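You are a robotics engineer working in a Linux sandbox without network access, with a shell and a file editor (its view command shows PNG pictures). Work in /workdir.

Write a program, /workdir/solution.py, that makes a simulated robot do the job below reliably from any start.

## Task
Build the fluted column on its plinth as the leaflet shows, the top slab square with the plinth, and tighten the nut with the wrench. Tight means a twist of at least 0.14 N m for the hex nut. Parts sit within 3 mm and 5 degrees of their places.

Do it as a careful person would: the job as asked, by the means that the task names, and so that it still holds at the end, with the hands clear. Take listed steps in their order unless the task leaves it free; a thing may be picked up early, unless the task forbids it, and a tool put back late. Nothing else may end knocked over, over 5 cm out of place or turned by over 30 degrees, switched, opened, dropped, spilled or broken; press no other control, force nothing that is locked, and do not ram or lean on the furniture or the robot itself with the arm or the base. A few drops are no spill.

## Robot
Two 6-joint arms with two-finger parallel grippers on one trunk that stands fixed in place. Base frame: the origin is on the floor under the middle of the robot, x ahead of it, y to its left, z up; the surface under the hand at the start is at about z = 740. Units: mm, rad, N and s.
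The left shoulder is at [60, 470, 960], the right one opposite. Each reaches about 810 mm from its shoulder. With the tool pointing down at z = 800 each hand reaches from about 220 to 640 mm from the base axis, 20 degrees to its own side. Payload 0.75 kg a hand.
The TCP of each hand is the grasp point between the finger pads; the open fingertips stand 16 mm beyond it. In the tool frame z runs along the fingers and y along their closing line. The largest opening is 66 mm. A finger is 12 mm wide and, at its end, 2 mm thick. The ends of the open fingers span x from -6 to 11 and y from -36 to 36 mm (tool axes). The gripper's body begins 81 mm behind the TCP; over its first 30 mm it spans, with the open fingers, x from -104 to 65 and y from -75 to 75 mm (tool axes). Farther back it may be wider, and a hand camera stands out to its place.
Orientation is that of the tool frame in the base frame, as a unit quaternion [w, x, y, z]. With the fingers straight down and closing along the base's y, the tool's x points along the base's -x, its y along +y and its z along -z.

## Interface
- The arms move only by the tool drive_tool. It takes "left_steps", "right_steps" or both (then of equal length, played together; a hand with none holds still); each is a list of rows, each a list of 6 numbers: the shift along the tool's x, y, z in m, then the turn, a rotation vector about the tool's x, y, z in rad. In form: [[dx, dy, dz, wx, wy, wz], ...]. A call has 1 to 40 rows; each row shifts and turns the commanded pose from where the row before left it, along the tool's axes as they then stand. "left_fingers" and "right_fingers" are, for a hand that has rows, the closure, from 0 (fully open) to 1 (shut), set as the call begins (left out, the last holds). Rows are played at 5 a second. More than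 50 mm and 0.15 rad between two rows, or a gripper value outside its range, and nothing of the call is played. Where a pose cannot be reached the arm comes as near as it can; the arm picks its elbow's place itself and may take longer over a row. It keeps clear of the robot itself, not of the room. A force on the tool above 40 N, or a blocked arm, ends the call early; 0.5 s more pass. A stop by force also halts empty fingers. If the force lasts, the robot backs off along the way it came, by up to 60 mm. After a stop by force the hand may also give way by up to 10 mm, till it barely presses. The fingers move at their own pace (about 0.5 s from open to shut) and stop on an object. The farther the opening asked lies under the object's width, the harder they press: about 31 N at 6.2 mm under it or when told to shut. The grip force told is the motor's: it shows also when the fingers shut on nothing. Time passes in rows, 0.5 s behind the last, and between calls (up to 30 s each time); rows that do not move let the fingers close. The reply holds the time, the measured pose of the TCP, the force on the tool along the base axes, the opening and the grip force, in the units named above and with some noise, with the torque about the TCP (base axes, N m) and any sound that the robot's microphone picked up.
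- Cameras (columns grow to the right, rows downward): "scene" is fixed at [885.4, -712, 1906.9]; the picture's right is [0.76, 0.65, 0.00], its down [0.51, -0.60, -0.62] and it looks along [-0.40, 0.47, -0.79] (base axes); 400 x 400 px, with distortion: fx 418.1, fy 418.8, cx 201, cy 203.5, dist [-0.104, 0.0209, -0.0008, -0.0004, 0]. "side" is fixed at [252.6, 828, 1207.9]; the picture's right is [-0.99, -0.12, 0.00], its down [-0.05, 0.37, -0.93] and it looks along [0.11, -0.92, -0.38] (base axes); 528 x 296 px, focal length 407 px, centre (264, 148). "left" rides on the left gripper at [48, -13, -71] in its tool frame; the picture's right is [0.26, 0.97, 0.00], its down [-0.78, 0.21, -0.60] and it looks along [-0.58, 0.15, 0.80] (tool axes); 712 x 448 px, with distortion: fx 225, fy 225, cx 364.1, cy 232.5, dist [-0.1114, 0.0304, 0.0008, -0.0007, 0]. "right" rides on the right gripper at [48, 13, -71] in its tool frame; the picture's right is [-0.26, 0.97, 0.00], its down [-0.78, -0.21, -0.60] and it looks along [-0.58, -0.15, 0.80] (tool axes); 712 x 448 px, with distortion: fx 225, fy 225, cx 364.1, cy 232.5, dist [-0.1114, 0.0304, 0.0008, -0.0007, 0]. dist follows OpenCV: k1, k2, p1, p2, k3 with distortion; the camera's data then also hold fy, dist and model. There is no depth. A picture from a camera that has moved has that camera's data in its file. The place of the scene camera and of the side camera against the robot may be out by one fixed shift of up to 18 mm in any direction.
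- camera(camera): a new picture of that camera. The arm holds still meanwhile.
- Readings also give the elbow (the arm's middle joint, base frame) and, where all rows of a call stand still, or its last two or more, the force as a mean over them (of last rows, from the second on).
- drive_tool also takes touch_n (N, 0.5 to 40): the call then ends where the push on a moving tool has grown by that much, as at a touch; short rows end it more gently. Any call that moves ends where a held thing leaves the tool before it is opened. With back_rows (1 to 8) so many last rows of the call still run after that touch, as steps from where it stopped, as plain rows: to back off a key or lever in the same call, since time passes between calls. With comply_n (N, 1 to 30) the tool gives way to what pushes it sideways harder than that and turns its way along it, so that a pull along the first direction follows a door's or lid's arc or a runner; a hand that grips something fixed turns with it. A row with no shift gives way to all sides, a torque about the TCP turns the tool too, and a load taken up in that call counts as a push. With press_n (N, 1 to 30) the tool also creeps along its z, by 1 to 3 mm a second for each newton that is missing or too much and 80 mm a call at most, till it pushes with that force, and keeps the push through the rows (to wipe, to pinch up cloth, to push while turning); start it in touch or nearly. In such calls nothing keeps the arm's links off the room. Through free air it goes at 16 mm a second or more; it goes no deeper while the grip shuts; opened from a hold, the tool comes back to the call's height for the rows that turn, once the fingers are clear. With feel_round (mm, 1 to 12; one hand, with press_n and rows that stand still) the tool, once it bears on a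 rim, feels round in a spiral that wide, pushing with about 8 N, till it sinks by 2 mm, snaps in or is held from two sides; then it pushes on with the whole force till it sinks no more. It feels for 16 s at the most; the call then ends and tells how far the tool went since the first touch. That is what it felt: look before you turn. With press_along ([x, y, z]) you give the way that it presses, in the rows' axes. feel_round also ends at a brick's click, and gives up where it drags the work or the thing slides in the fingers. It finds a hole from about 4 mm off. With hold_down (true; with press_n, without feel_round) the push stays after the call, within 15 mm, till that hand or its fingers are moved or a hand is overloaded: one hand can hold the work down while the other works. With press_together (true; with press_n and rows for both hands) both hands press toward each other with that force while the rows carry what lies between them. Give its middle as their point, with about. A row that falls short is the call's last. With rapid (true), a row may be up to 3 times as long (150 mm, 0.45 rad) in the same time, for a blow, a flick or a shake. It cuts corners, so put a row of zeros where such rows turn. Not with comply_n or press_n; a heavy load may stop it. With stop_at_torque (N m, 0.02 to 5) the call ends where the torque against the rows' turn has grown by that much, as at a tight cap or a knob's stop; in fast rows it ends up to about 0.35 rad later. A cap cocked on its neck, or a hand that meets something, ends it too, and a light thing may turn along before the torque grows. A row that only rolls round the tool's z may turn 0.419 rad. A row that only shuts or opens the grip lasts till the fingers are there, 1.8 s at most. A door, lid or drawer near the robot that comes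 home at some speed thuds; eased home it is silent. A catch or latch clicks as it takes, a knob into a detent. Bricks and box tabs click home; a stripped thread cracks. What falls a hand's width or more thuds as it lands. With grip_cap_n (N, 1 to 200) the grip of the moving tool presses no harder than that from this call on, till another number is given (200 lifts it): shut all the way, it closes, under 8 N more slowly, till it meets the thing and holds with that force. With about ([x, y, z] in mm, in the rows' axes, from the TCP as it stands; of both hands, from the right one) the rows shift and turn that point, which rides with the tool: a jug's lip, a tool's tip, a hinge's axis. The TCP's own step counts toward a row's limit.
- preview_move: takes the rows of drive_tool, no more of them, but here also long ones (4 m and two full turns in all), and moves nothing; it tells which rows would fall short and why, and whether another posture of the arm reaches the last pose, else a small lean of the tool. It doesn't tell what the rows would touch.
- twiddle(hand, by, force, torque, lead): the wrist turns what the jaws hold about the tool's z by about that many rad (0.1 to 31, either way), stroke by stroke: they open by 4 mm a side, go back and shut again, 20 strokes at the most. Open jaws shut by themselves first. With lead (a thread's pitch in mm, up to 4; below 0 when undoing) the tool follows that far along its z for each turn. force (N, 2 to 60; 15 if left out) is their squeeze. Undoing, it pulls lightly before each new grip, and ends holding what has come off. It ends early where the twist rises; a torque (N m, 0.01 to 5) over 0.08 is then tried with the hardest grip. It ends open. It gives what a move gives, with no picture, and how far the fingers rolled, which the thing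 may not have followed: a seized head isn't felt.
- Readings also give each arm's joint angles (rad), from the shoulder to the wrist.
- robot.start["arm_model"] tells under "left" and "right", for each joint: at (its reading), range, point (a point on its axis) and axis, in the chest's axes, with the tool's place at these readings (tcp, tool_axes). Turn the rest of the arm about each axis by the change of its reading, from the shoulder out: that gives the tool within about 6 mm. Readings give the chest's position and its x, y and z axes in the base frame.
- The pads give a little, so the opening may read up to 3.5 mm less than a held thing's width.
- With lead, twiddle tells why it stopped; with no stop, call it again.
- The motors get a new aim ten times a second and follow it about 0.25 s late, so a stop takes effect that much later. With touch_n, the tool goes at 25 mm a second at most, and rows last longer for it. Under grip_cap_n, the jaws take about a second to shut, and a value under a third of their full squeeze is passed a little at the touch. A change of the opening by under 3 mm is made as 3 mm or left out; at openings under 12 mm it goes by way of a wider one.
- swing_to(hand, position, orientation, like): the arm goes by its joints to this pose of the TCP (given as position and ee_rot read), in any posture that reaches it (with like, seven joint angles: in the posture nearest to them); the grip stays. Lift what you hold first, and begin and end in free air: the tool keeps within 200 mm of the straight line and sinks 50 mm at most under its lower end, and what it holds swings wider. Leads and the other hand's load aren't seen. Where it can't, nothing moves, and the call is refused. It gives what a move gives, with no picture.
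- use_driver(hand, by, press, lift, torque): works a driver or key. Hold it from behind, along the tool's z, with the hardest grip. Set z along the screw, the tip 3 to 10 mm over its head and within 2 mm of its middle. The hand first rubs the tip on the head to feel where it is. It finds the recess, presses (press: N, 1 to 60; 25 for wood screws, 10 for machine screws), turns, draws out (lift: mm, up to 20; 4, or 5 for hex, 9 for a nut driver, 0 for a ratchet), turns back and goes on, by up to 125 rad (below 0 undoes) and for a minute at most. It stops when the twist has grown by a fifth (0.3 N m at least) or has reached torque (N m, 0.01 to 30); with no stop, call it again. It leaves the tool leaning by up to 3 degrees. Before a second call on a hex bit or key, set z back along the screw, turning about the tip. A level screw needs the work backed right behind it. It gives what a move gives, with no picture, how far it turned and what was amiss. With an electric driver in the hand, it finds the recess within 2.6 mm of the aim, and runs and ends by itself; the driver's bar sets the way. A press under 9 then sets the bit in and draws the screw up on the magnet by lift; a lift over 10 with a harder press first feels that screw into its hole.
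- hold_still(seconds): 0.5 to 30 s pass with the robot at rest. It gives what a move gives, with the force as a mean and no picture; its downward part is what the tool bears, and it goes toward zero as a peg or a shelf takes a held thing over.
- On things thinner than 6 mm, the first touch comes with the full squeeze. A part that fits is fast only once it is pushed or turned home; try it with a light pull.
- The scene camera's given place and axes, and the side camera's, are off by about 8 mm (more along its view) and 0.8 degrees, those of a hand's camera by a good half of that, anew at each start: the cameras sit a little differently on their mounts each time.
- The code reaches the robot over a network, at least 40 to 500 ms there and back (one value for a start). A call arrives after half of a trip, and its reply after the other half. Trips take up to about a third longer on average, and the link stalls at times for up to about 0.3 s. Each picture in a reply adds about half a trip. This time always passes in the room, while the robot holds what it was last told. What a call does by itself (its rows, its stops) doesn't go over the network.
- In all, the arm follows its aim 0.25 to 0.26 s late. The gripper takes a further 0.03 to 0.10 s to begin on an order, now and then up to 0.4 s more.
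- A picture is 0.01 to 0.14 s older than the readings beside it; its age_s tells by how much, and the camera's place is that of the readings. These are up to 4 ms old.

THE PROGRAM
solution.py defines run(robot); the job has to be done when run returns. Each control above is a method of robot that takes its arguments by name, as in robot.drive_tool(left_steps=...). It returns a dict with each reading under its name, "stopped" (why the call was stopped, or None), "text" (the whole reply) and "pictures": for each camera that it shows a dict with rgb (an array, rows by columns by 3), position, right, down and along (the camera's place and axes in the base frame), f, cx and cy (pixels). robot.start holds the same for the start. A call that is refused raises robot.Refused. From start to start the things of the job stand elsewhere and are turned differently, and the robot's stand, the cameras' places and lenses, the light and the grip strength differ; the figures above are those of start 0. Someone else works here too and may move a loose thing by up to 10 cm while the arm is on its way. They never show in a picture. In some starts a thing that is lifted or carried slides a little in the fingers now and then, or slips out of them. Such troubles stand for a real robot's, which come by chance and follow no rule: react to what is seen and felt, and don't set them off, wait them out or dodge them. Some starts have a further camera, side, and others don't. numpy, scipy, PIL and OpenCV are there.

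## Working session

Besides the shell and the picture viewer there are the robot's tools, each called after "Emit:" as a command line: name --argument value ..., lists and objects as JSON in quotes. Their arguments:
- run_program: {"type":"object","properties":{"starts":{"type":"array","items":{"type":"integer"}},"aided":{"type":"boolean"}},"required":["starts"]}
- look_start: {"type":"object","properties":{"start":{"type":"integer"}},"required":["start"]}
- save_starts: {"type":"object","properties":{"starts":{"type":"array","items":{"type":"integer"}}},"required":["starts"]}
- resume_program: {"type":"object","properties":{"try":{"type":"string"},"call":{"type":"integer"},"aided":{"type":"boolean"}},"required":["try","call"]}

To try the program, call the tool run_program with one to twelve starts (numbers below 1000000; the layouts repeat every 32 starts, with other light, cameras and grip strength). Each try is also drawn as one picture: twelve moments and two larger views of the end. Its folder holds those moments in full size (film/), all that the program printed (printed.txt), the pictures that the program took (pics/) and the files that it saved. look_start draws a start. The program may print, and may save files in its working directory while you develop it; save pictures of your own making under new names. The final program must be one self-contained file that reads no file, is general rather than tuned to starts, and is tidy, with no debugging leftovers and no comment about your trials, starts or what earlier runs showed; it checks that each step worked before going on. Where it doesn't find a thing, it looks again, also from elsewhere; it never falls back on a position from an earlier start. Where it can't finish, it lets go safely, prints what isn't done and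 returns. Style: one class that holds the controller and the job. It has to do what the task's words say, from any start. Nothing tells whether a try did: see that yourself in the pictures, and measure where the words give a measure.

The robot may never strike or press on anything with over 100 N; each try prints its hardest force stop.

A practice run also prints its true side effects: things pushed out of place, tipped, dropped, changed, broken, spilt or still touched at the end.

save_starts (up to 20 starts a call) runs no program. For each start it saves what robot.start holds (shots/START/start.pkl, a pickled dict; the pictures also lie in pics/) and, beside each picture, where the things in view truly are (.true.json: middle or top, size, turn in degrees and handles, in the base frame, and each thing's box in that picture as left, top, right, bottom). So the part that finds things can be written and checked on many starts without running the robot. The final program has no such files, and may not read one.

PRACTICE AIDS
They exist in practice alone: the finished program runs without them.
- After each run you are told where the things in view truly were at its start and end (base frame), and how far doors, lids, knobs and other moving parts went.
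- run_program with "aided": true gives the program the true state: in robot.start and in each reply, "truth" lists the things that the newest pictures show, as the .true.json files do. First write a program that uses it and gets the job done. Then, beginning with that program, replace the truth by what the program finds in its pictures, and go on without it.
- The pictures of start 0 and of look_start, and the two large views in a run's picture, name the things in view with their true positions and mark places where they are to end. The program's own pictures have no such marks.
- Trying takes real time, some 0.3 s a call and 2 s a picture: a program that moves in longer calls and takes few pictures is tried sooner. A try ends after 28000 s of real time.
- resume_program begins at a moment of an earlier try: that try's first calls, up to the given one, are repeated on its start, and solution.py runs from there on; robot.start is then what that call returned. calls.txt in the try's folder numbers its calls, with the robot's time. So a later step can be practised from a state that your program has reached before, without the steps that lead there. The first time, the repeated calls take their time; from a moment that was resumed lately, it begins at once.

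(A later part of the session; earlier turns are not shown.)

```bash
cd /workdir && cat src/70_job.py
```

```text
    # ------------------------------------------------------------ the steps of the job

    def on_plinth(self, z):
        return self.plinth.pose @ shift(z=z)

    def off_axis(self, pose):
        return np.linalg.norm((pose[:3, 3] - self.plinth.pose[:3, 3])[:2])

    def seats(self, kind):
        """The empty places in the column for parts of this kind."""
        place = SEATS[kind.name][0]
        if kind is not STAVE:
            return alike(kind, self.plinth.pose @ place)
        slots = [self.plinth.pose @ rot_z(k * np.pi / 4) @ place for k in range(8)]
        return [slot for slot in slots if all(gap(part.fitted, slot)[0] > 8 for part in self.column())]

    def note_if_seated(self, part):
        """Counts a part as fitted if it was seen in a place of its kind; the nut may be anywhere down the thread."""
        for seat in self.seats(part.kind):
            if part.kind is NUT:
                seat = seat @ shift(z=np.clip(part.pose[2, 3] - seat[2, 3], STRAP_TOP - ROD_TOP + 4.7, 0))
            off = inv(seat) @ part.pose
            if (np.abs([*off[:3, 3], *np.degrees([np.arccos(min(off[2, 2], 1)), heading(off)])]) < SEATS[part.kind.name][1]).all():
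                part.fitted, part.pose = seat, seat @ rot_z(heading(off) * (part.kind is not STAVE))
                return

    def askew(self, kind):
        """The poses in which a top ring may hang on the tenons: caught on one of them, or with its low side down along the shaft."""
        if kind not in TOP_RINGS:
            return []
        room = (TENON_TOP - SEATS[kind.name][0][2, 3]) / (2 * kind.inner)
        hanging = [shift(0.5 - kind.inner, 0, -1.85 * kind.inner * np.sin(tilt)) @ rot_y(-tilt) @ shift(kind.inner) for tilt in (0.62 * room, room)]
        hanging += [shift(-out, 0, -down) @ rot_y(-deg(tilt)) for out, down, tilt in ((10, 14, 37), (17, 19, 50)) if kind is NECK_RING]
        return [self.on_plinth(TENON_TOP) @ rot_z(way) @ pose for way in deg(np.arange(0, 360, 30)) for pose in hanging]

    def seat(self, hand, seat):
        """Lets the load go over its place and looks whether it has come to rest there; if it seems not, also from the side."""
        part = self.held[hand]
        mesh, mishaps = part.kind.mesh, self.askew(part.kind)
        self.let_go(hand, seat, mishaps)
        self.note_if_seated(part)
        if part.fitted is None:
            views = self.look_round(apply(seat, (0, 0, part.kind.height)), 110 + mesh.radius, 2, (15, 45))
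            fit = best_fit(mesh, [seat, part.pose] + mishaps, [self.aligned(view) for view in views], AT_REST, self.blockers([part]))
            if fit.score < SEEN:
                raise Trouble(f"the {part.kind.name} did not stay where it was put")
            part.pose = fit.pose
            self.note_if_seated(part)

    def fit_base_ring(self):
        """Hooks the ring's far side behind the plinth's step, draws it snug and lets the near side down."""
        part = self.loose(BASE_RING)[0]
        heights = (32, 32, 7, 3) if self.off_axis(part.pose) < 25 else (205, 32, 110, 7, 3)
        carry = self.bring(part, [([seat @ shift(z=z) for z in heights], 0) for seat in self.seats(BASE_RING)])
        hand, seat = carry.hand, carry.way[-1] @ shift(z=-3)
        self.guide(hand, [seat @ shift(z=9)], [1.5, 1.5, 1.5, 1, 1, 5], tries=2)
        self.gauge(hand)
        drop = max(STEP_TOP - PLINTH_TOP + 0.3 - self.fingertip_level(hand), 1)
        above, hooked, snug, down = (seat @ shift(BASE_RING.inner + x, 0, z) @ rot_y(-deg(tilt)) @ shift(-BASE_RING.inner)
                                     for x, z, tilt in ((-1.2, 9.5, 3), (-1.2, 6.5, 3.3), (1.2, 5.5, 3), (1.0, drop, 1.2)))
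        self.guide(hand, [above], [0.7, 0.4, 1.0, 0.7, 0.7, 5], speed=2)
        self.guide(hand, [hooked, snug, down], [1.0, 0.7, 1.2, 1.2, 1.2, 5], speed=1.5, tries=3, touching=True)
        self.seat(hand, seat)

    def fingertip_level(self, hand):
        """The height of the fingertips' lower corner in the load's own axes."""
        return apply(inv(self.held[hand].in_hand), TIP + [[TIP_HALF, 0, 0], [-TIP_HALF, 0, 0]])[:, 2].min()

    def fit_stave(self):
        """Stands the next stave in a slot: of all pairings of staves with slots, a pair that is easy now."""
        for part in self.loose():
            if part.kind is not STAVE and self.setbacks < 2 and self.hemmed_in_later(part):
                self.bring(part, [])
        staves, slots = self.loose(STAVE), self.seats(STAVE)
        astray = [part for part in staves if self.off_axis(part.pose) < 65]
        if astray:
            staves, slots = astray[:1], [min(slots, key=lambda slot: gap(slot, astray[0].pose)[0])]
        ways = [[([slot @ shift(22, 0, 34)] * 2 + [slot @ shift(-0.8, 0, 22), slot @ shift(-0.7, 0, drop)], extra)
                 for drop, extra in ((3, 0), (10, 1))] for slot in slots]
        puts = [self.puts(staves[0], way, ignoring=staves) for way in ways]
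        ideal = np.array([carry_costs(self.takes(part, ignoring=staves), puts) for part in staves])
        puts = [self.puts(Part(STAVE, None), way) for way in ways]
        present = np.array([carry_costs(self.takes(part), puts) for part in staves])
        urgent = np.array([self.hemmed_in_later(part) for part in staves])[:, None]
        i, j = min(zip(*linear_sum_assignment(ideal + 0.3 * present)), key=lambda pair: (present - 0.5 * ideal - 12 * urgent)[pair])
        carry = self.bring(staves[i], ways[j])
        hand, way = carry.hand, carry.way
        self.guide(hand, [way[2] @ shift(6)], [2, 1.0, 1.5, 0.6, 0.8, 2], tries=3)
        for inward in 0, 0.7, 1.3, 0.3:
            self.guide(hand, [way[2] @ shift(-inward)], [0.7, 0.7, 1.4, 0.4, 0.5, 1.2], speed=3, tries=6, touching=True)
            self.guide(hand, [way[3] @ shift(-inward)], [1.5, 0.8, 1.8, 0.5, 0.6, 1.5], speed=3, tries=4, touching=True)
            self.gauge(hand)
            if (inv(slots[j]) @ self.load_pose(hand))[2, 3] < 13.5:
                return self.seat(hand, slots[j])
            self.guide(hand, [way[2] @ shift(2, 0, 3)], [2, 2, 2, 1, 1, 3], speed=3, tries=0)
            if self.watcher:
                self.gauge(hand)
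            else:
                self.watch(hand, [way[3], way[2]], (25, 55))
        raise Trouble("the stave does not go into its slot")

    def fit_top_ring(self, kind):
        """Slips a ring over the tenons like a lid, the side away from the fingers first, and lets it slide home.

        If it is caught on a tenon, that side goes first the next time."""
        stages, rise = dipping(kind), shift(z=TENON_TOP - SEATS[kind.name][0][2, 3])
        way = [shift(z=20) @ stages[0], *stages, *dipping(kind, mirrored=True)[2:-2], shift(z=1.5)]
        carry = self.bring(self.loose(kind)[0], [([seat @ rise @ step for step in way], 0)
                                                 for seat in self.seats(kind)[::max(kind.turns // 8, 1)]])
        hand, top = carry.hand, carry.way[-1] @ shift(z=-1.5)
        home = shift(0.6 if kind is SLAB else 3, 0, -6.3) @ rot_y(-deg(3))
        self.watch(hand, carry.way[1:], (18, 45))
        for attempt in range(6):
            self.guide(hand, [top @ stages[1]], [1.2, 0.6, 1.2, 0.7, 1, 2], speed=2.5, tries=5, touching=True)
            self.guide(hand, [top @ step for step in stages[2:] + [home]], [1.2, 1.5, 1.0, 1.5, 1.5, 2], speed=1.5, tries=2, touching=True)
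            self.gauge(hand)
            rim = apply(inv(top) @ self.load_pose(hand), at_height(circle(kind.inner), 0))
            if rim[:, 2].max() < -2.0:
                return self.seat(hand, top @ inv(rise))
            self.guide(hand, [top @ shift(z=6) @ stages[-1], top @ stages[0]], [3, 3, 3, 2, 2, 3], speed=3, tries=0)
            self.gauge(hand)
            stages = dipping(kind, mirrored=rim[rim[:, 2].argmax(), 1] < 0)
        raise Trouble(f"the {kind.name} does not go over the tenons")

    def thread_on(self, hand, top, depth):
        """Lowers the load's hole over the rod's tip by so much, feeling round if it lands on the tip; top is its pose there."""
        feeling = [shift(x, y, -2.0) for x, y in [(0, 0), *circle(1.6, 10), (1.6, 0), (0, 0)]]
        for attempt in range(4):
            self.guide(hand, [top @ shift(z=2.5)], [0.4, 0.4, 0.9, 0.8, 0.8, 2], speed=4)
            for steps in [], feeling:
                self.guide(hand, [top @ step for step in steps + [shift(z=-depth)]], [1, 1, 1, 1, 1, 2], speed=1.5, tries=0, touching=True)
                self.gauge(hand)
                if (inv(top) @ self.load_pose(hand))[2, 3] < -depth / 2:
                    return
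            self.guide(hand, [top @ shift(z=6)], [2, 2, 2, 2, 2, 3], speed=3, tries=0)
            self.gauge(hand)
        raise Trouble(f"the {self.held[hand].kind.name} does not go onto the rod")

    def fit_strap(self):
        part = self.loose(STRAP)[0]
        heights = (26, 26, 8, 1) if self.off_axis(part.pose) < 8 else (32, 23, 8, 1)
        carry = self.bring(part, [([seat @ shift(z=z) for z in heights], 0) for seat in self.seats(STRAP)])
        seat = carry.way[-1] @ shift(z=-1)
        self.watch(carry.hand, [carry.way[1], seat, seat @ shift(z=ROD_TOP - SLAB_TOP)], (12, 40))
        self.thread_on(carry.hand, seat @ shift(z=ROD_TOP - SLAB_TOP), 5.5)
        self.guide(carry.hand, [seat @ shift(z=1.5)], [1.5, 1.5, 1.2, 1.5, 1.5, 0.8], speed=2.5, tries=4, touching=True)
        self.seat(carry.hand, seat)

    def start_nut(self):
        """Sets the nut on the rod's thread and gives it its first turn."""
        part, tops = self.loose(NUT)[0], [self.on_plinth(ROD_TOP) @ rot_z(yaw) for yaw in deg(np.arange(0, 360, 15))]
        ways = [([top @ shift(z=20), top @ shift(z=7)] + [top @ shift(z=-4) @ rot_z(-a) for a in deg(np.arange(0, sweep + 1, 30))], extra)
                for top in tops for sweep, extra in ((120, 0), (60, 1.5))]
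        carry = self.bring(part, ways)
        hand, sweep = carry.hand, deg(30) * (len(carry.way) - 3)
        self.watch(hand, carry.way[1:], (12, 40))
        self.thread_on(hand, carry.way[2] @ shift(z=4), 4.7)
        seat = carry.way[2] @ shift(z=-0.7)
        with suppress(Trouble):
            self.swivel(hand, self.local @ seat, inv(part.in_hand), 0, -sweep, PITCH * sweep / (2 * np.pi))
        self.seat(hand, seat @ rot_z(-sweep))

    def nut_on_rod(self):
        return next(part for part in self.column() if part.kind is NUT)

    def spot_nut(self, nut, view):
        """Finds the nut's height and turn on the rod; returns how far (rad) it is turned from where it was thought."""
        self.local = self.sight(view)
        view.move(inv(self.local))
        fit = best_fit(NUT.mesh, [nut.pose @ rot_z(a) for a in deg([0, 20, -20])], [view], [0.7, 0.7, 1.5, 0.03, 0.03, 0.2],
                       self.blockers([nut]))
        if fit.score < 0.3:
            raise Trouble("the nut is not to be seen on the rod")
        off = wrap(heading(inv(nut.pose) @ fit.pose), np.pi / 3)
        nut.pose = self.on_plinth(fit.pose[2, 3] - self.plinth.pose[2, 3]) @ rot_z(heading(inv(self.plinth.pose) @ nut.pose) + off)
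        nut.fitted = nut.pose
        return off

    def plan_strokes(self, nut):
        """The hand and grasp, the nut's pose at the start of a stroke, and the widest sweep that is easy."""
        solids, best = self.standing([nut], sunk=4), None
        for sweep, hand, pose in itertools.product(deg([180, 120, 60]), SIDE, alike(NUT, nut.pose)):
            station = Station(hand, NUT, [pose @ rot_z(-a) for a in np.linspace(sweep + 0.05, -0.15, 9)], solids, 8, self.whim(NUT))
            for k in np.argsort(station.bound):
                rest = NUT.grasps[k].cost + 10 / sweep
                if station.bound[k] + rest < (best.cost if best else np.inf) and np.isfinite(station.cost(k)):
                    best = Record(cost=station.bound[k] + rest, hand=hand, grasp=NUT.grasps[k], start=pose, sweep=sweep)
        if not best:
            raise Trouble("no hand can turn the nut")
        return best

    def spin(self, hand, axis, hold, start, stop):
        """Grips the nut lightly, turns it from one angle toward the other and lets go; returns the angle reached."""
        T = axis @ rot_z(start) @ hold
        self.slide(hand, T, speed=3, rest=1, learn=False)
        self.settle(hand, T, shift(*TIP), [1.5, 1.2, 1.1, 2, 2, 3], tries=2, learn=False)
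        try:
            self.fingers(hand, 0, rest=2, grip_cap_n=LIGHT_GRIP)
            self.swivel(hand, axis, hold, start, stop, PITCH * (start - stop) / (2 * np.pi))
        except Trouble:
            stop = (start + stop) / 2 + heading(rot_z(-(start + stop) / 2) @ inv(axis) @ self.tool(hand) @ inv(hold))
        with suppress(Trouble):
            self.fingers(hand, NUT_CLEAR, grip_cap_n=200)
        if self.width(hand) < NUT_CLEAR - 6:
            self.fingers(hand, NUT_CLEAR, rest=3, grip_cap_n=200)
        return stop

    def run_nut_down(self):
        """Spins the nut down to the strap.  The last strokes are odd twelfths of a turn, so its flats show if it stays behind."""
        nut = self.nut_on_rod()
        plan, twelfth = self.plan_strokes(nut), deg(30)
        hand, tool = plan.hand, plan.grasp.tool
        nut.pose = plan.start
        self.park(OTHER[hand])
        self.fingers(hand, NUT_CLEAR)
        self.travel(hand, inverse(hand, nut.pose @ shift(z=16) @ tool))
        self.slide(hand, nut.pose @ shift(z=4) @ tool, rest=2)
        self.spot_nut(nut, self.picture(hand))
        heights, stalls = [nut.pose[2, 3] - self.on_plinth(STRAP_TOP)[2, 3]], 0
        while stalls < 2:
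            left = heights[-1]
            if len(heights) > 100 or (len(heights) > 20 and left > 1.5 and heights[-20] - left < 0.8):
                raise Trouble("the nut does not run down")
            level = shift(z=self.on_plinth(STRAP_TOP + left)[2, 3] - plan.start[2, 3]) @ plan.start
            start, stop = wrap(heading(inv(level) @ nut.pose) + twelfth / 2, 2 * twelfth) - twelfth / 2, -plan.sweep
            if left < 0.5 + plan.sweep / 4 or (len(heights) > 10 and heights[-10] - left < 0.3):
                stop = start - twelfth * (3 if start - stop > 2.8 * twelfth and not stalls else 1)
            stop = self.spin(hand, self.local @ level, shift(z=-np.clip(left - 1.2, -0.4, 2)) @ tool, start, stop)
            sunk, anew = PITCH * (start - stop) / (2 * np.pi), wrap(stop + twelfth / 2, 2 * twelfth) - twelfth / 2
            with suppress(Trouble):
                self.swivel(hand, self.local @ level @ shift(z=2.5 - sunk), tool, stop, anew, -1.0, deg(7.8), rest=2)
            self.trail[hand] = [shift(z=25) @ self.tool(hand)]
            nut.pose = level @ shift(z=-sunk) @ rot_z(anew)
            behind = self.spot_nut(nut, self.picture(hand))
            heights.append(0.7 * (left - sunk) + 0.3 * (nut.pose[2, 3] - self.on_plinth(STRAP_TOP)[2, 3]))
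            stalls = stalls + 1 if abs(behind) > deg(11) and left < 1.5 else 0
        self.withdraw(hand)
        self.snug, self.turned = True, 0.0

    def twist_felt(self, hand):
        """The clockwise twist (N m) on the load, from the last joint's torque and from how far that joint trails."""
        axis, trailing = self.tool(hand)[:3, 2], SIDE[hand] * (self.read_joints(hand) - self.command[hand])[5]
        return ((ROLL_STIFFNESS * trailing - axis @ self.reply[hand + "_wrist_torque"]) / 2 - ROLL_FRICTION) / abs(axis[2])

    def jaw_angle(self, hand, axis):
        return heading(inv(axis) @ self.load_pose(hand))

    def on_flats(self, hand, axis, within=2.5):
        """Looks whether the spanner's jaw is round the nut, to within about so many mm."""
        self.gauge(hand)
        along, across, above = (rot_z(-self.jaw_angle(hand, axis)) @ inv(axis) @ self.load_pose(hand))[:3, 3]
        return along > -within - 1 and abs(across) < within and above < 1.8 + within / 2

    def set_spanner(self, hand, jaw):
        """Slides the jaw onto the nut's flats, rocking it if it sticks; False if it does not get there."""
        self.guide(hand, [jaw @ shift(-17)], [1.5, 1.0, 1.2, 1, 0.7, 1], speed=2.5, tries=3)
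        self.gauge(hand)
        self.guide(hand, [jaw @ shift(-15)], [1.5, 0.5, 0.7, 1, 0.7, 0.8], speed=2.5, tries=6)
        for rocking in [0], [-5, 5, 0], [-10, 10, -5, 0]:
            self.guide(hand, [jaw @ rot_z(deg(angle)) @ shift(0.5) for angle in rocking], [1.2, 1.2, 1.2, 1, 1, 1],
                       speed=2, tries=1, touching=True)
            if self.on_flats(hand, jaw):
                return True
        return False

    def pull_spanner(self, hand, axis, stop):
        """Turns the spanner toward this angle bit by bit, until the nut is tight or the jaw is no longer round it."""
        nut, angle = self.nut_on_rod(), self.jaw_angle(hand, axis)
        for bit in range(14):
            step = min(np.clip(TIGHT_TURN + deg(4) - self.turned, deg(9), deg(18)), angle - stop)
            if self.tight or step < deg(6):
                return
            with suppress(Trouble):
                self.swivel(hand, self.local @ axis, shift(0.5) @ inv(self.held[hand].in_hand), angle, angle - step, step=deg(2.2), rest=2)
            twist, seated = self.twist_felt(hand), self.on_flats(hand, axis, 4.0)
            before, angle = angle, self.jaw_angle(hand, axis)
            nut.pose = nut.fitted = axis @ rot_z(angle + PLAY - FLATS) @ shift(z=-JAW_RISE)
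            self.turned += before - angle - PLAY * (bit == 0)
            if not seated:
                return
            self.tight = twist > (TIGHT if self.turned > TIGHT_TURN else 3 * TIGHT)
            if before - angle < deg(2):
                return

    def recount(self, nut):
        """Lets the watching hand look whether the nut stands as the spanner should have left it."""
        reckoned = nut.pose
        with suppress(Trouble):
            behind = self.spot_nut(nut, self.picture(self.watcher))
            if abs(behind) > deg(12):
                reckoned, self.turned = reckoned @ rot_z(behind), max(self.turned - behind % deg(60), 0)
        nut.pose = nut.fitted = reckoned

    def strokes(self, nut):
        """Ways for the spanner onto the nut and round it.  It goes on most readily in line with the arm, which gives sideways."""
        for hand, k, lost, sweep in itertools.product(SIDE, range(6), deg([0, 15, 30, 45]), deg([105, 75])):
            jaw = self.on_plinth(STRAP_TOP + JAW_RISE) @ rot_z(heading(inv(self.plinth.pose) @ nut.pose) + FLATS + k * np.pi / 3)
            askew = np.arccos(np.clip(jaw[:2, 0] @ unit((jaw[:3, 3] - SHOULDER[hand])[:2]), -1, 1))
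            first = jaw @ rot_z(lost)
            yield ([first @ shift(z=20) @ BESIDE, first @ BESIDE]
                   + [first @ rot_z(-angle) @ shift(x) for angle in np.linspace(0, sweep, 4) for x in (-20, 0)],
                   (askew / deg(35)) ** 2 + (deg(105) - sweep + lost) / deg(45), hand)

    def tighten(self):
        """Sets the spanner on the nut's flats and turns it, stroke by stroke, until the nut is tight."""
        nut, part = self.nut_on_rod(), self.loose(SPANNER)[0]
        carry = self.bring(part, list(self.strokes(nut)))
        hand, first = carry.hand, carry.way[3]
        last, angle = heading(inv(first) @ carry.way[-1]), 0.0
        self.watch(hand, carry.way[1:], (28, 55))
        for stroke in range(8):
            start = 0.05 - (heading(inv(nut.pose) @ first) - FLATS + 0.05) % deg(60)
            if abs(start - angle) > 0.02:
                self.swivel(hand, self.local @ first, BESIDE @ inv(part.in_hand), angle, start, rest=2)
            try:
                if self.set_spanner(hand, first @ rot_z(start)):
                    self.pull_spanner(hand, first, last)
            finally:
                angle = self.jaw_angle(hand, first) + deg(4)
                jaw, tool = self.local @ first @ rot_z(angle), inv(part.in_hand)
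                self.withdraw(hand, jaw @ tool, jaw @ shift(-20) @ tool, jaw @ BESIDE @ tool, speed=3, rest=2)
            if self.watcher:
                self.recount(nut)
            if self.tight:
                self.withdraw(hand, shift(z=20) @ self.tool(hand))
                return self.unload(hand)
            self.gauge(hand)
        raise Trouble("the nut does not come tight")
```

```bash
cd /workdir && cat src/50_ctrl.py
```

```text
# ---------------------------------------------------------------- the controller and the job

class Trouble(Exception):
    """A step that did not work out."""


class Part:
    """A thing of the job: where it is, or how it sits in a hand; fitted is its place in the column, once it is there."""

    def __init__(self, kind, pose):
        self.kind, self.pose, self.in_hand, self.fitted = kind, pose, None, None


STILL, ROW_UNITS = [0.0] * 6, np.array([1000, 1000, 1000, 1, 1, 1])
SEEN, AT_REST = 0.35, [1.2, 1.2, 1.5, 0.02, 0.02, 0.04]
MOST_STEPS, MOST_SETBACKS, MOST_SECONDS = 45, 6, 3000
SPOTS = np.array([(x, y) for x in range(230, 760, 45) for y in range(-600, 601, 45)], float)
AWKWARD, LIGHT_GRIP, NUT_CLEAR, HANGING = 6.0, 5.0, 28.0, 35.0
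ROLL_STIFFNESS, ROLL_FRICTION = 10.4, 0.03
# The nut counts as tight once the spanner has turned it this far from finger-tight and this twist (N m) is felt.
TIGHT_TURN, TIGHT = deg(84), 0.16
# The jaw's turn against the nut's axes as it slides on, its play there, its height over the strap, and its place between strokes.
FLATS, PLAY, JAW_RISE, BESIDE = deg(31.5), deg(2.5), 0.7, shift(-22, 0, 6)
# Stages of slipping a ring over the tenons: the arc of their rim that it covers (degrees from the fingers), and which way
# and how far (mm) it is pushed meanwhile.  Rolling passes one side at a time; the slab has no room to tilt enough for that.
ROLLING = [(112, 248, 180, 6), (112, 238, 95, 3), (45, 235, 75, 3.5), (58, 235, -70, 3), (62, 318, -75, 3.5), (65, 305, 0, 3),
           (40, 320, 0, 3.5)]
STRAIGHT = [(110, 250, 180, 3), (90, 270, 180, 1.5), (48, 312, 0, 0.6)]
SMALLEST_STEP = deg([0.10, 0.06, 0.14, 0.3, 0.25, 0.3])
MOST_LAG = deg([0.3, 0.7, 0.7, 0.6, 0.6, 0.6])
LANDING_SPREAD = deg([0.06, 0.04, 0.08, 0.18, 0.15, 0.15])
# Poses of the left hand, mirrored for the right: x, y, z, the way it leans, how far, and its roll (degrees).
PARK = (300, 400, 1100, -15, 15, 0)
SURVEY = [(260, 570, 1050, -75, 35, 75), (460, 520, 1110, 120, 0, 135), (370, 440, 1070, 90, 15, -180),
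          (520, 80, 1080, -90, 50, 0), (260, 160, 1080, -15, 55, 180), (250, 70, 1060, -15, 5, 15),
          (620, 220, 1070, -45, 30, 180), (580, 480, 1080, -60, 30, -135), (550, 480, 1080, -75, 65, 180),
          (390, 350, 1110, -30, 40, 180)]


def posture(hand, x, y, z, way, lean, roll):
    s = SIDE[hand]
    return inverse(hand, shift(x, y * s, z) @ rot_z(deg(way) * s) @ rot_y(-deg(lean)) @ rot_z(deg(roll) * s) @ DOWN)


def alike(kind, pose):
    return [pose @ rot_z(2 * np.pi * k / kind.turns) for k in range(kind.turns)]


def twins(kind, pose):
    """The poses that look much like this one from above."""
    middle = shift(*kind.mesh.middle)
    flips = [np.eye(4)] + [rot_z(np.pi)] * (kind.turns == 1)
    if kind is STAVE and abs(pose[2, 2]) < 0.7:
        flips += [rot_x(np.pi), rot_y(np.pi)]
    return [pose @ middle @ flip @ inv(middle) for flip in flips]


def propped(kind, pose):
    """The twins of a level pose; for a stave also poses with one end up, in which its outline may lie elsewhere along it."""
    poses = twins(kind, pose)
    if kind is STAVE:
        poses += [twin @ shift(z=along) @ rot_y(0.18 * np.sign(-twin[2, 0])) for twin in poses for along in (-30, 0, 30)]
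    return poses


def dipped(kind, start, stop, toward=0, push=0, steepest=15):
    """A top ring's pose from the middle of the tenons' tops, tilted so that it covers their rim between two angles (degrees)."""
    low, hinge = rot_z(deg(start + stop) / 2 - np.pi), -kind.inner * np.cos(deg(stop - start) / 2)
    room = TENON_TOP - SEATS[kind.name][0][2, 3] - 2
    tilt = min(deg(steepest), np.arcsin(room / max(kind.outer + hinge, room)))
    return shift(*circle(push, 1, deg(toward))[0]) @ low @ shift(hinge) @ rot_y(-tilt) @ shift(-hinge) @ inv(low)


def dipping(kind, mirrored=False):
    """The poses through which a top ring goes over the tenons, the first of them clear above."""
    poses = [dipped(kind, *((360 - stop, 360 - start, -toward, push) if mirrored else (start, stop, toward, push)))
             for start, stop, toward, push in (STRAIGHT if kind is SLAB else ROLLING)]
    return [shift(z=4 - apply(poses[0], kind.mesh.points)[:, 2].min()) @ poses[0]] + poses


def rows_along(start, poses):
    """Rows through these poses, and where they end.  The robot reads four decimals, so each row mends the last."""
    rows = []
    for T in poses:
        rows.append(np.round(pose_twist(inv(start) @ T) / ROW_UNITS, 4).tolist())
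        start = start @ twist_pose(rows[-1] * ROW_UNITS)
    return rows, start


class ColumnBuilder:
    """Moves the two arms, looks through their cameras and builds the column."""

    def __init__(self, robot):
        self.robot = robot
        self.reply = robot.start
        self.rng = np.random.default_rng(0)
        self.errors = {hand: np.zeros(len(ERROR_PRIOR)) for hand in SIDE}
        STAND.update(NOMINAL)
        self.command = {hand: self.read_joints(hand) for hand in SIDE}
        self.aim = {hand: forward(hand, self.command[hand]) for hand in SIDE}
        self.adrift = {hand: True for hand in SIDE}
        self.lag = {hand: np.zeros((2, 6)) for hand in SIDE}
        self.rising = {hand: np.zeros(6, bool) for hand in SIDE}
        self.held = {hand: None for hand in SIDE}
        self.trail = {hand: [] for hand in SIDE}
        self.setbacks, self.calibrated, self.in_doubt = 0, False, True
        self.parts, self.lost, self.fixtures, self.table = [], [], [Part(UNSEEN, np.eye(4))], TABLE
        self.survey = self.plinth = self.spanner_home = self.watcher = None
        self.local = np.eye(4)
        self.snug, self.turned, self.tight = False, 0.0, False

    # ------------------------------------------------------------ readings

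    def read_joints(self, hand):
        """The motors' angles, from the joint readings and the finer reading of the tool's pose."""
        q = np.delete(np.array(self.reply[hand + "_joint angles"], float), 2)
        w, x, y, z = self.reply[hand + "_ee_rot"]
        T = forward(hand, q, NOMINAL[hand])
        miss = np.r_[self.reply[hand + "_position"] - T[:3, 3],
                     (Rotation.from_quat([x, y, z, w]) * Rotation.from_matrix(T[:3, :3].T)).as_rotvec()]
        weight = np.array([10, 10, 10, 1500, 1500, 1500.0])
        J = jacobian(hand, q) * weight[:, None]
        return q + np.linalg.solve(J.T @ J + 1200.0 ** 2 * np.eye(6), J.T @ (miss * weight))

    def joints(self, hand):
        return self.read_joints(hand) + self.errors[hand][:6]

    def tool(self, hand):
        return forward(hand, self.joints(hand))

    def width(self, hand):
        return float(self.reply[hand + "_width"])

    # ------------------------------------------------------------ motion

    def rest_error(self, hand, q, rising):
        """Where a joint comes to rest against its command, after rising or falling to q."""
        forearm = np.sin(q[1] + q[2])
        lever = 0.42 * np.sin(q[1] + 0.196) + 0.3 * forearm
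        down = deg([0.12, 4.83 * lever - 0.13, 0.86 * forearm, 0.27, 0.26, 0.14]) + self.lag[hand][0]
        up = deg([-0.2, 1.37 * lever - 0.48, 0.48 * forearm - 0.44, -0.21, -0.16, -0.22]) + self.lag[hand][1]
        return np.where(rising, up, down)

    def play(self, hand, commands, rest=0, **options):
        """Plays commanded joint angles, in shorter rows where they lie far apart, then so many rows of rest."""
        poses = []
        for last, q in zip([self.command[hand], *commands], commands):
            length, angle = gap(forward(hand, last), forward(hand, q))
            count = int(max(length / 46, angle / 0.14, np.abs(q - last).max() / 0.3)) + 1
            poses += [forward(hand, step) for step in np.linspace(last, q, count + 1)[1:]]
        rows, self.aim[hand] = rows_along(self.aim[hand], poses)
        rows += [STILL] * rest
        for first in range(0, len(rows), 40):
            try:
                self.reply = self.robot.drive_tool(**{hand + "_steps": rows[first:first + 40]}, **options)
                hitch = self.reply["stopped"] or next((key for key in self.reply if "out of reach" in key), None)
            except self.robot.Refused as refusal:
                hitch = str(refusal)
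            if hitch:
                self.command[hand], self.adrift[hand] = self.read_joints(hand), True
                raise Trouble(f"the {hand} arm was stopped: {hitch}")
        if len(commands):
            self.command[hand] = commands[-1]

    def commands_for(self, hand, path):
        """Commands under which the joints, with their friction, pass through these true angles."""
        commands, last, command = [], self.joints(hand), self.command[hand]
        rising, moved = self.rising[hand].copy(), np.zeros(6, bool)
        for q in path:
            going = np.abs(q - last) > np.where(moved & (rising == (q > last)), 1e-9, SMALLEST_STEP / 2)
            rising, moved, last = np.where(going, q > last, rising), moved | going, np.where(going, q, last)
            command = np.where(going, q - self.errors[hand][:6] - self.rest_error(hand, q, rising), command)
            commands.append(np.clip(command, JOINT_LOW + 0.01, JOINT_HIGH - 0.01))
        return commands, rising, moved

    def track(self, hand, path, rest=0, learn=True, **options):
        """Moves through true joint angles, one a row, and learns how far the joints lag."""
        if self.adrift[hand]:
            self.anchor(hand)
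        commands, rising, moved = self.commands_for(hand, path)
        self.rising[hand] = rising
        self.play(hand, commands, rest, **options)
        if learn:
            miss = np.clip(self.joints(hand) - path[-1], -deg(0.8), deg(0.8))
            self.lag[hand][rising.astype(int), np.arange(6)] += 0.35 * miss * moved
            self.lag[hand] = np.clip(self.lag[hand], -MOST_LAG, MOST_LAG)

    def timed(self, hand, waypoints, room):
        """Joint angles a row apart along the waypoints: slow at each corner and where room is scarce."""
        path = []
        for a, b in zip(waypoints, waypoints[1:]):
            shares = np.linspace(0, 1, int(np.abs(b - a) @ JOINT_LEVERS / 8) + 3)
            Q = a + (b - a) * shares[:, None]
            points = body_points(hand, Q, room.balls)[0]
            stride = np.linalg.norm(np.diff(points, axis=0), axis=2).max(1)
            along = np.cumsum(stride) - stride / 2
            R = batch_frames(hand, Q)[2]
            angle = np.linalg.norm(np.diff(R, axis=0), axis=(1, 2)) / np.sqrt(2)
            speed = np.minimum(np.clip(room.clearance(Q)[1:] * 1.1, 12, 44), 5 + 3.2 * np.sqrt(np.minimum(along, stride.sum() - along)))
            clock = np.r_[0, np.cumsum(np.maximum(stride / speed, angle / 0.13) + 1e-6)]
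            path += [a + (b - a) * share for share in np.interp(np.linspace(0, clock[-1], int(clock[-1]) + 2)[1:], clock, shares)]
        return path

    def standing(self, without=(), sunk=0.0):
        """The solids of everything that stands or lies about, the table and its fixtures sunk by so much."""
        return (moved([TABLE_TOP], shift(z=self.table - sunk)) + [ROBOT_STAND]
                + [s for part in self.fixtures for s in moved(part.kind.solids, shift(z=-sunk) @ part.pose)]
                + [s for part in self.resting(without) for s in moved(part.kind.solids, part.pose)])

    def resting(self, without=()):
        return [part for part in self.parts if part not in without and part.in_hand is None]

    def room(self, hand):
        other, balls = OTHER[hand], hand_balls(hand, self.width(hand))
        solids = self.standing() + arm_solids(other, self.joints(other), self.width(other))
        load, other_load = self.held[hand], self.held[other]
        if load:
            balls = np.vstack([balls, np.c_[apply(load.in_hand, load.kind.balls[:, :3]), load.kind.balls[:, 3]]])
        if other_load:
            solids += moved(other_load.kind.solids, self.tool(other) @ other_load.in_hand)
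        return Room(hand, balls, solids)

    def allowed(self, hand, path):
        """Whether the robot itself would follow these true joint angles."""
        picks = path[::-(-len(path) // 38)] + path[-1:]
        rows = rows_along(self.aim[hand], [forward(hand, q) for q in self.commands_for(hand, picks)[0]])[0]
        return "every row is in reach" in self.robot.preview_move(**{hand + "_steps": rows})

    def travel(self, hand, goal, rest=2):
        """Goes to these true joint angles by a way that is clear of everything known; a hand that watches it gives way first."""
        watcher, self.watcher = self.watcher, None
        if watcher == OTHER[hand]:
            self.park(watcher)
        if np.isnan(goal).any():
            raise Trouble(f"the {hand} arm cannot reach that far")
        for margin in 28, 36, 18, 10:
            if self.adrift[hand]:
                self.anchor(hand)
            room = self.room(hand)
            waypoints = room.path(self.joints(hand), goal, self.rng, margin)
            path = self.timed(hand, waypoints, room) if waypoints else None
            if path and self.allowed(hand, path):
                self.trail[hand] = []
                return self.track(hand, path, rest)
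        raise Trouble(f"the {hand} arm found no way")

    def park(self, hand):
        if np.abs(self.joints(hand) - posture(hand, *PARK)).max() > 0.1:
            self.travel(hand, posture(hand, *PARK), rest=0)

    def slide(self, hand, *poses, speed=8.0, rest=0, **options):
        """Moves the tool straight from pose to pose, speed mm a row, and notes the way back."""
        way = [self.tool(hand)]
        self.trail[hand] = self.trail[hand] + way + list(poses[:-1])
        for T in poses:
            length, angle = gap(way[-1], T)
            count = int(max(length / speed, angle / (0.012 * speed))) + 1
            shares = np.linspace(0, 1, count + 1)[1:]
            if count > 2:
                shares = np.r_[shares[:-1], 1 - 0.35 / count, 1]
            way += [between(way[-1], T, share) for share in shares]
        path = inverse(hand, np.array(way))
        if np.isnan(path).any() or np.abs(np.diff(path, axis=0)).max() > 1.5:
            raise Trouble(f"the {hand} arm cannot reach that far")
        self.track(hand, list(path[1:]), rest, **options)

    def withdraw(self, hand, *poses, speed=7.0, rest=0):
        """Leaves a narrow place through these poses, or else by the way that the tool came."""
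        way_out = list(poses) or self.trail[hand][::-1]
        try:
            if way_out:
                self.slide(hand, *way_out, speed=speed, rest=rest)
        finally:
            self.trail[hand] = way_out[-1:]
        self.trail[hand] = []

    def swivel(self, hand, axis, tool, start, stop, sink=0.0, step=deg(6.5), rest=1, **options):
        """Turns the tool, given in the axes of a pose, about that pose's z from one angle to another."""
        count = int(abs(stop - start) / step) + 1
        shares = np.r_[np.linspace(0, 1, count + 1)[1:-1], 1 - 0.35 / count, 1]
        path = inverse(hand, np.array([axis @ shift(z=-sink * s) @ rot_z(start + (stop - start) * s) @ tool for s in shares]))
        if np.isnan(path).any():
            raise Trouble(f"the {hand} arm cannot turn that far")
        self.track(hand, list(path), rest, learn=False, **options)

    def settle(self, hand, T, focus, allowed, tries=10, learn=True):
        """Nudges single joints until a frame on the tool is where tool pose T has it; returns what is still amiss.

        allowed: how far (mm, degrees) it may be off along and about its own axes."""
        weight = 1 / np.r_[allowed[:3], deg(allowed[3:])]
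        for attempt in range(tries + 1):
            q = self.joints(hand)
            now = forward(hand, q) @ focus
            miss = pose_twist(inv(now) @ T @ focus)
            if np.linalg.norm(miss * weight) < 1.3 + 0.09 * attempt or attempt == tries:
                return miss
            J = jacobian(hand, q)
            J[:3] += np.cross(J[3:].T, now[:3, 3] - forward(hand, q)[:3, 3]).T
            J, miss = np.vstack([now[:3, :3].T @ J[:3], now[:3, :3].T @ J[3:]]) * weight[:, None], miss * weight
            choices = []
            for chosen in map(np.array, itertools.product([False, True], repeat=6)):
                if chosen.any():
                    part = J[:, chosen]
                    step = np.zeros(6)
                    step[chosen] = np.linalg.solve(part.T @ part + 1000 * np.eye(chosen.sum()), part.T @ miss)
                    step = np.where(chosen, np.sign(step) * np.maximum(np.abs(step), SMALLEST_STEP), 0)
                    choices.append((((miss - J @ step) ** 2).sum() + ((J * LANDING_SPREAD * chosen) ** 2).sum(), step))
            self.track(hand, [q + min(choices, key=lambda choice: choice[0])[1]], 1, learn)

    def fingers(self, hand, width, rest=1, **options):
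        """Opens or shuts the fingers to this width; 0 grips."""
        self.play(hand, [], rest, **{hand + "_fingers": float(np.clip(1 - width / OPEN, 0, 1))}, **options)

    def anchor(self, hand):
        """Swings to where the arm already is, which makes its command known exactly."""
        q = self.read_joints(hand)
        q = q - self.rest_error(hand, q, self.rising[hand]) / 2 - self.rest_error(hand, q, ~self.rising[hand]) / 2
        T = forward(hand, q, NOMINAL[hand])
        x, y, z, w = Rotation.from_matrix(T[:3, :3]).as_quat()
        try:
            self.reply = self.robot.swing_to(hand=hand, position=T[:3, 3].tolist(), orientation=[w, x, y, z],
                                             like=np.insert(q, 2, 0.0).tolist())
        except self.robot.Refused:
            q = self.read_joints(hand)
        self.command[hand], self.aim[hand], self.adrift[hand] = q, forward(hand, q), False

    # ------------------------------------------------------------ looking

    def picture(self, hand):
        shot = self.robot.camera(camera=hand)["pictures"][hand]
        return View(hand, shot, {h: self.read_joints(h) for h in SIDE}, {h: self.width(h) for h in SIDE}, self.errors)

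    def tour(self, scatter=0.0):
        """Pictures of the whole table from above, by each hand in turn; with scatter, from places a little off the usual ones."""
        views = []
        for hand in SIDE:
            self.park(OTHER[hand])
            for stop in SURVEY:
                q = posture(hand, *stop + scatter * self.rng.uniform(-1, 1, 6) * [30, 30, 10, 12, 5, 12])
                with suppress(Trouble):
                    self.travel(hand, q if ease(q) > 0 else posture(hand, *stop))
                    views.append(self.picture(hand))
            self.park(hand)
        return views

    def calibrate(self):
        """Lifts the hands, tours the table and works out from the pictures where the arms and cameras truly are."""
        for hand in SIDE:
            q, rise = self.joints(hand), np.clip(1090 - self.tool(hand)[2, 3], 10, 150) / 520
            self.track(hand, list(np.linspace(q, q + np.array([0, -1.4, 0.9, 0, 0.2, 0]) * rise, 8)[1:]), learn=False)
        views = self.tour(scatter=min(self.setbacks, 1))
        errors, agreeing = calibrate_arms(views)
        if agreeing < 300:
            raise Trouble("the pictures do not tell how the arms stand")
        self.errors, self.calibrated = errors, True
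        for hand in SIDE:
            STAND[hand], self.adrift[hand] = NOMINAL[hand] @ twist_pose(errors[hand][12:]), True
        for view in views:
            view.adopt(self.errors)
        return views

    def vantage(self, hand, point, distance, elevation=(20, 60), keep_off=(), unlike=()):
        """Joint angles from which this hand's camera sees the point well; None if there are none.

        keep_off: solids to stay clear of besides those in the room; unlike: eyes whose directions add little."""
        count, s = 1500, SIDE[hand]
        axes = turns(2, self.rng.uniform(0, 2 * np.pi, count)) @ turns(1, deg(90 + self.rng.uniform(*elevation, count)))
        sight = axes[:, :, 2]
        eyes = point - sight * distance * self.rng.uniform(0.9, 1.6, (count, 1))
        poses = np.tile(np.eye(4), (count, 1, 1))
        poses[:, :3, :3] = (axes @ turns(2, self.rng.uniform(-np.pi, np.pi, count)) @ turns(1, deg(17.0) * np.ones(count))
                            @ turns(0, self.rng.uniform(-0.3, 0.3, count) + 0.08 * s))
        poses[:, :3, 3] = eyes - poses[:, :3, :3] @ MOUNT[hand][:3, 3]
        Q = inverse(hand, poses)
        spare = ease(Q)
        cost = (np.where(spare > 0.08, 0.1 / (np.abs(spare) + 0.01), np.inf) + 1.5 * np.linalg.norm(eyes - point, axis=1) / distance
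                + np.nan_to_num(np.abs(Q - self.joints(hand))) @ JOINT_LEVERS / 1500)
        for eye in unlike:
            cost += 3 * np.maximum(sight @ unit(point - eye), 0) ** 4
        best = np.argsort(cost)[:250]
        best = best[np.isfinite(cost[best])]
        if not len(best):
            return None
        room = self.room(hand)
        room.solids += list(keep_off)
        lines = point - sight[best, None] * np.linspace(24, distance * 0.8, 16)[:, None]
        cost = (cost[best] + np.where(room.clearance(Q[best], 31) > 30, 0, np.inf)
                + 3 * (clearances(lines, 0.0, room.solids, 5).min(1) < 3))
        return Q[best[cost.argmin()]] if np.isfinite(cost.min()) else None

    def face(self, hand, point, distance, **wishes):
        """Takes this hand to a vantage; False if it finds none."""
        for attempt in range(3):
            q = self.vantage(hand, np.array(point, float), distance * 1.25 ** attempt, **wishes)
            if q is not None:
                with suppress(Trouble):
                    self.travel(hand, q)
                    return True
        return False

    def look_at(self, hand, point, distance, **wishes):
        return self.picture(hand) if self.face(hand, point, distance, **wishes) else None

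    def look_round(self, point, distance, count, elevation):
        """So many pictures of a point from different sides, by the nearer hand as far as it can take them."""
        views = []
        for hand in sorted(SIDE, key=lambda hand: np.linalg.norm(SHOULDER[hand] - point)):
            for attempt in range(count - len(views)):
                self.park(OTHER[hand])
                views += filter(None, [self.look_at(hand, point, distance, elevation=elevation, unlike=[view.eye for view in views])])
        return views

    def blockers(self, without=()):
        return [(part.kind.mesh, part.pose) for part in self.resting(without) + self.fixtures if part.kind is not UNSEEN]
```

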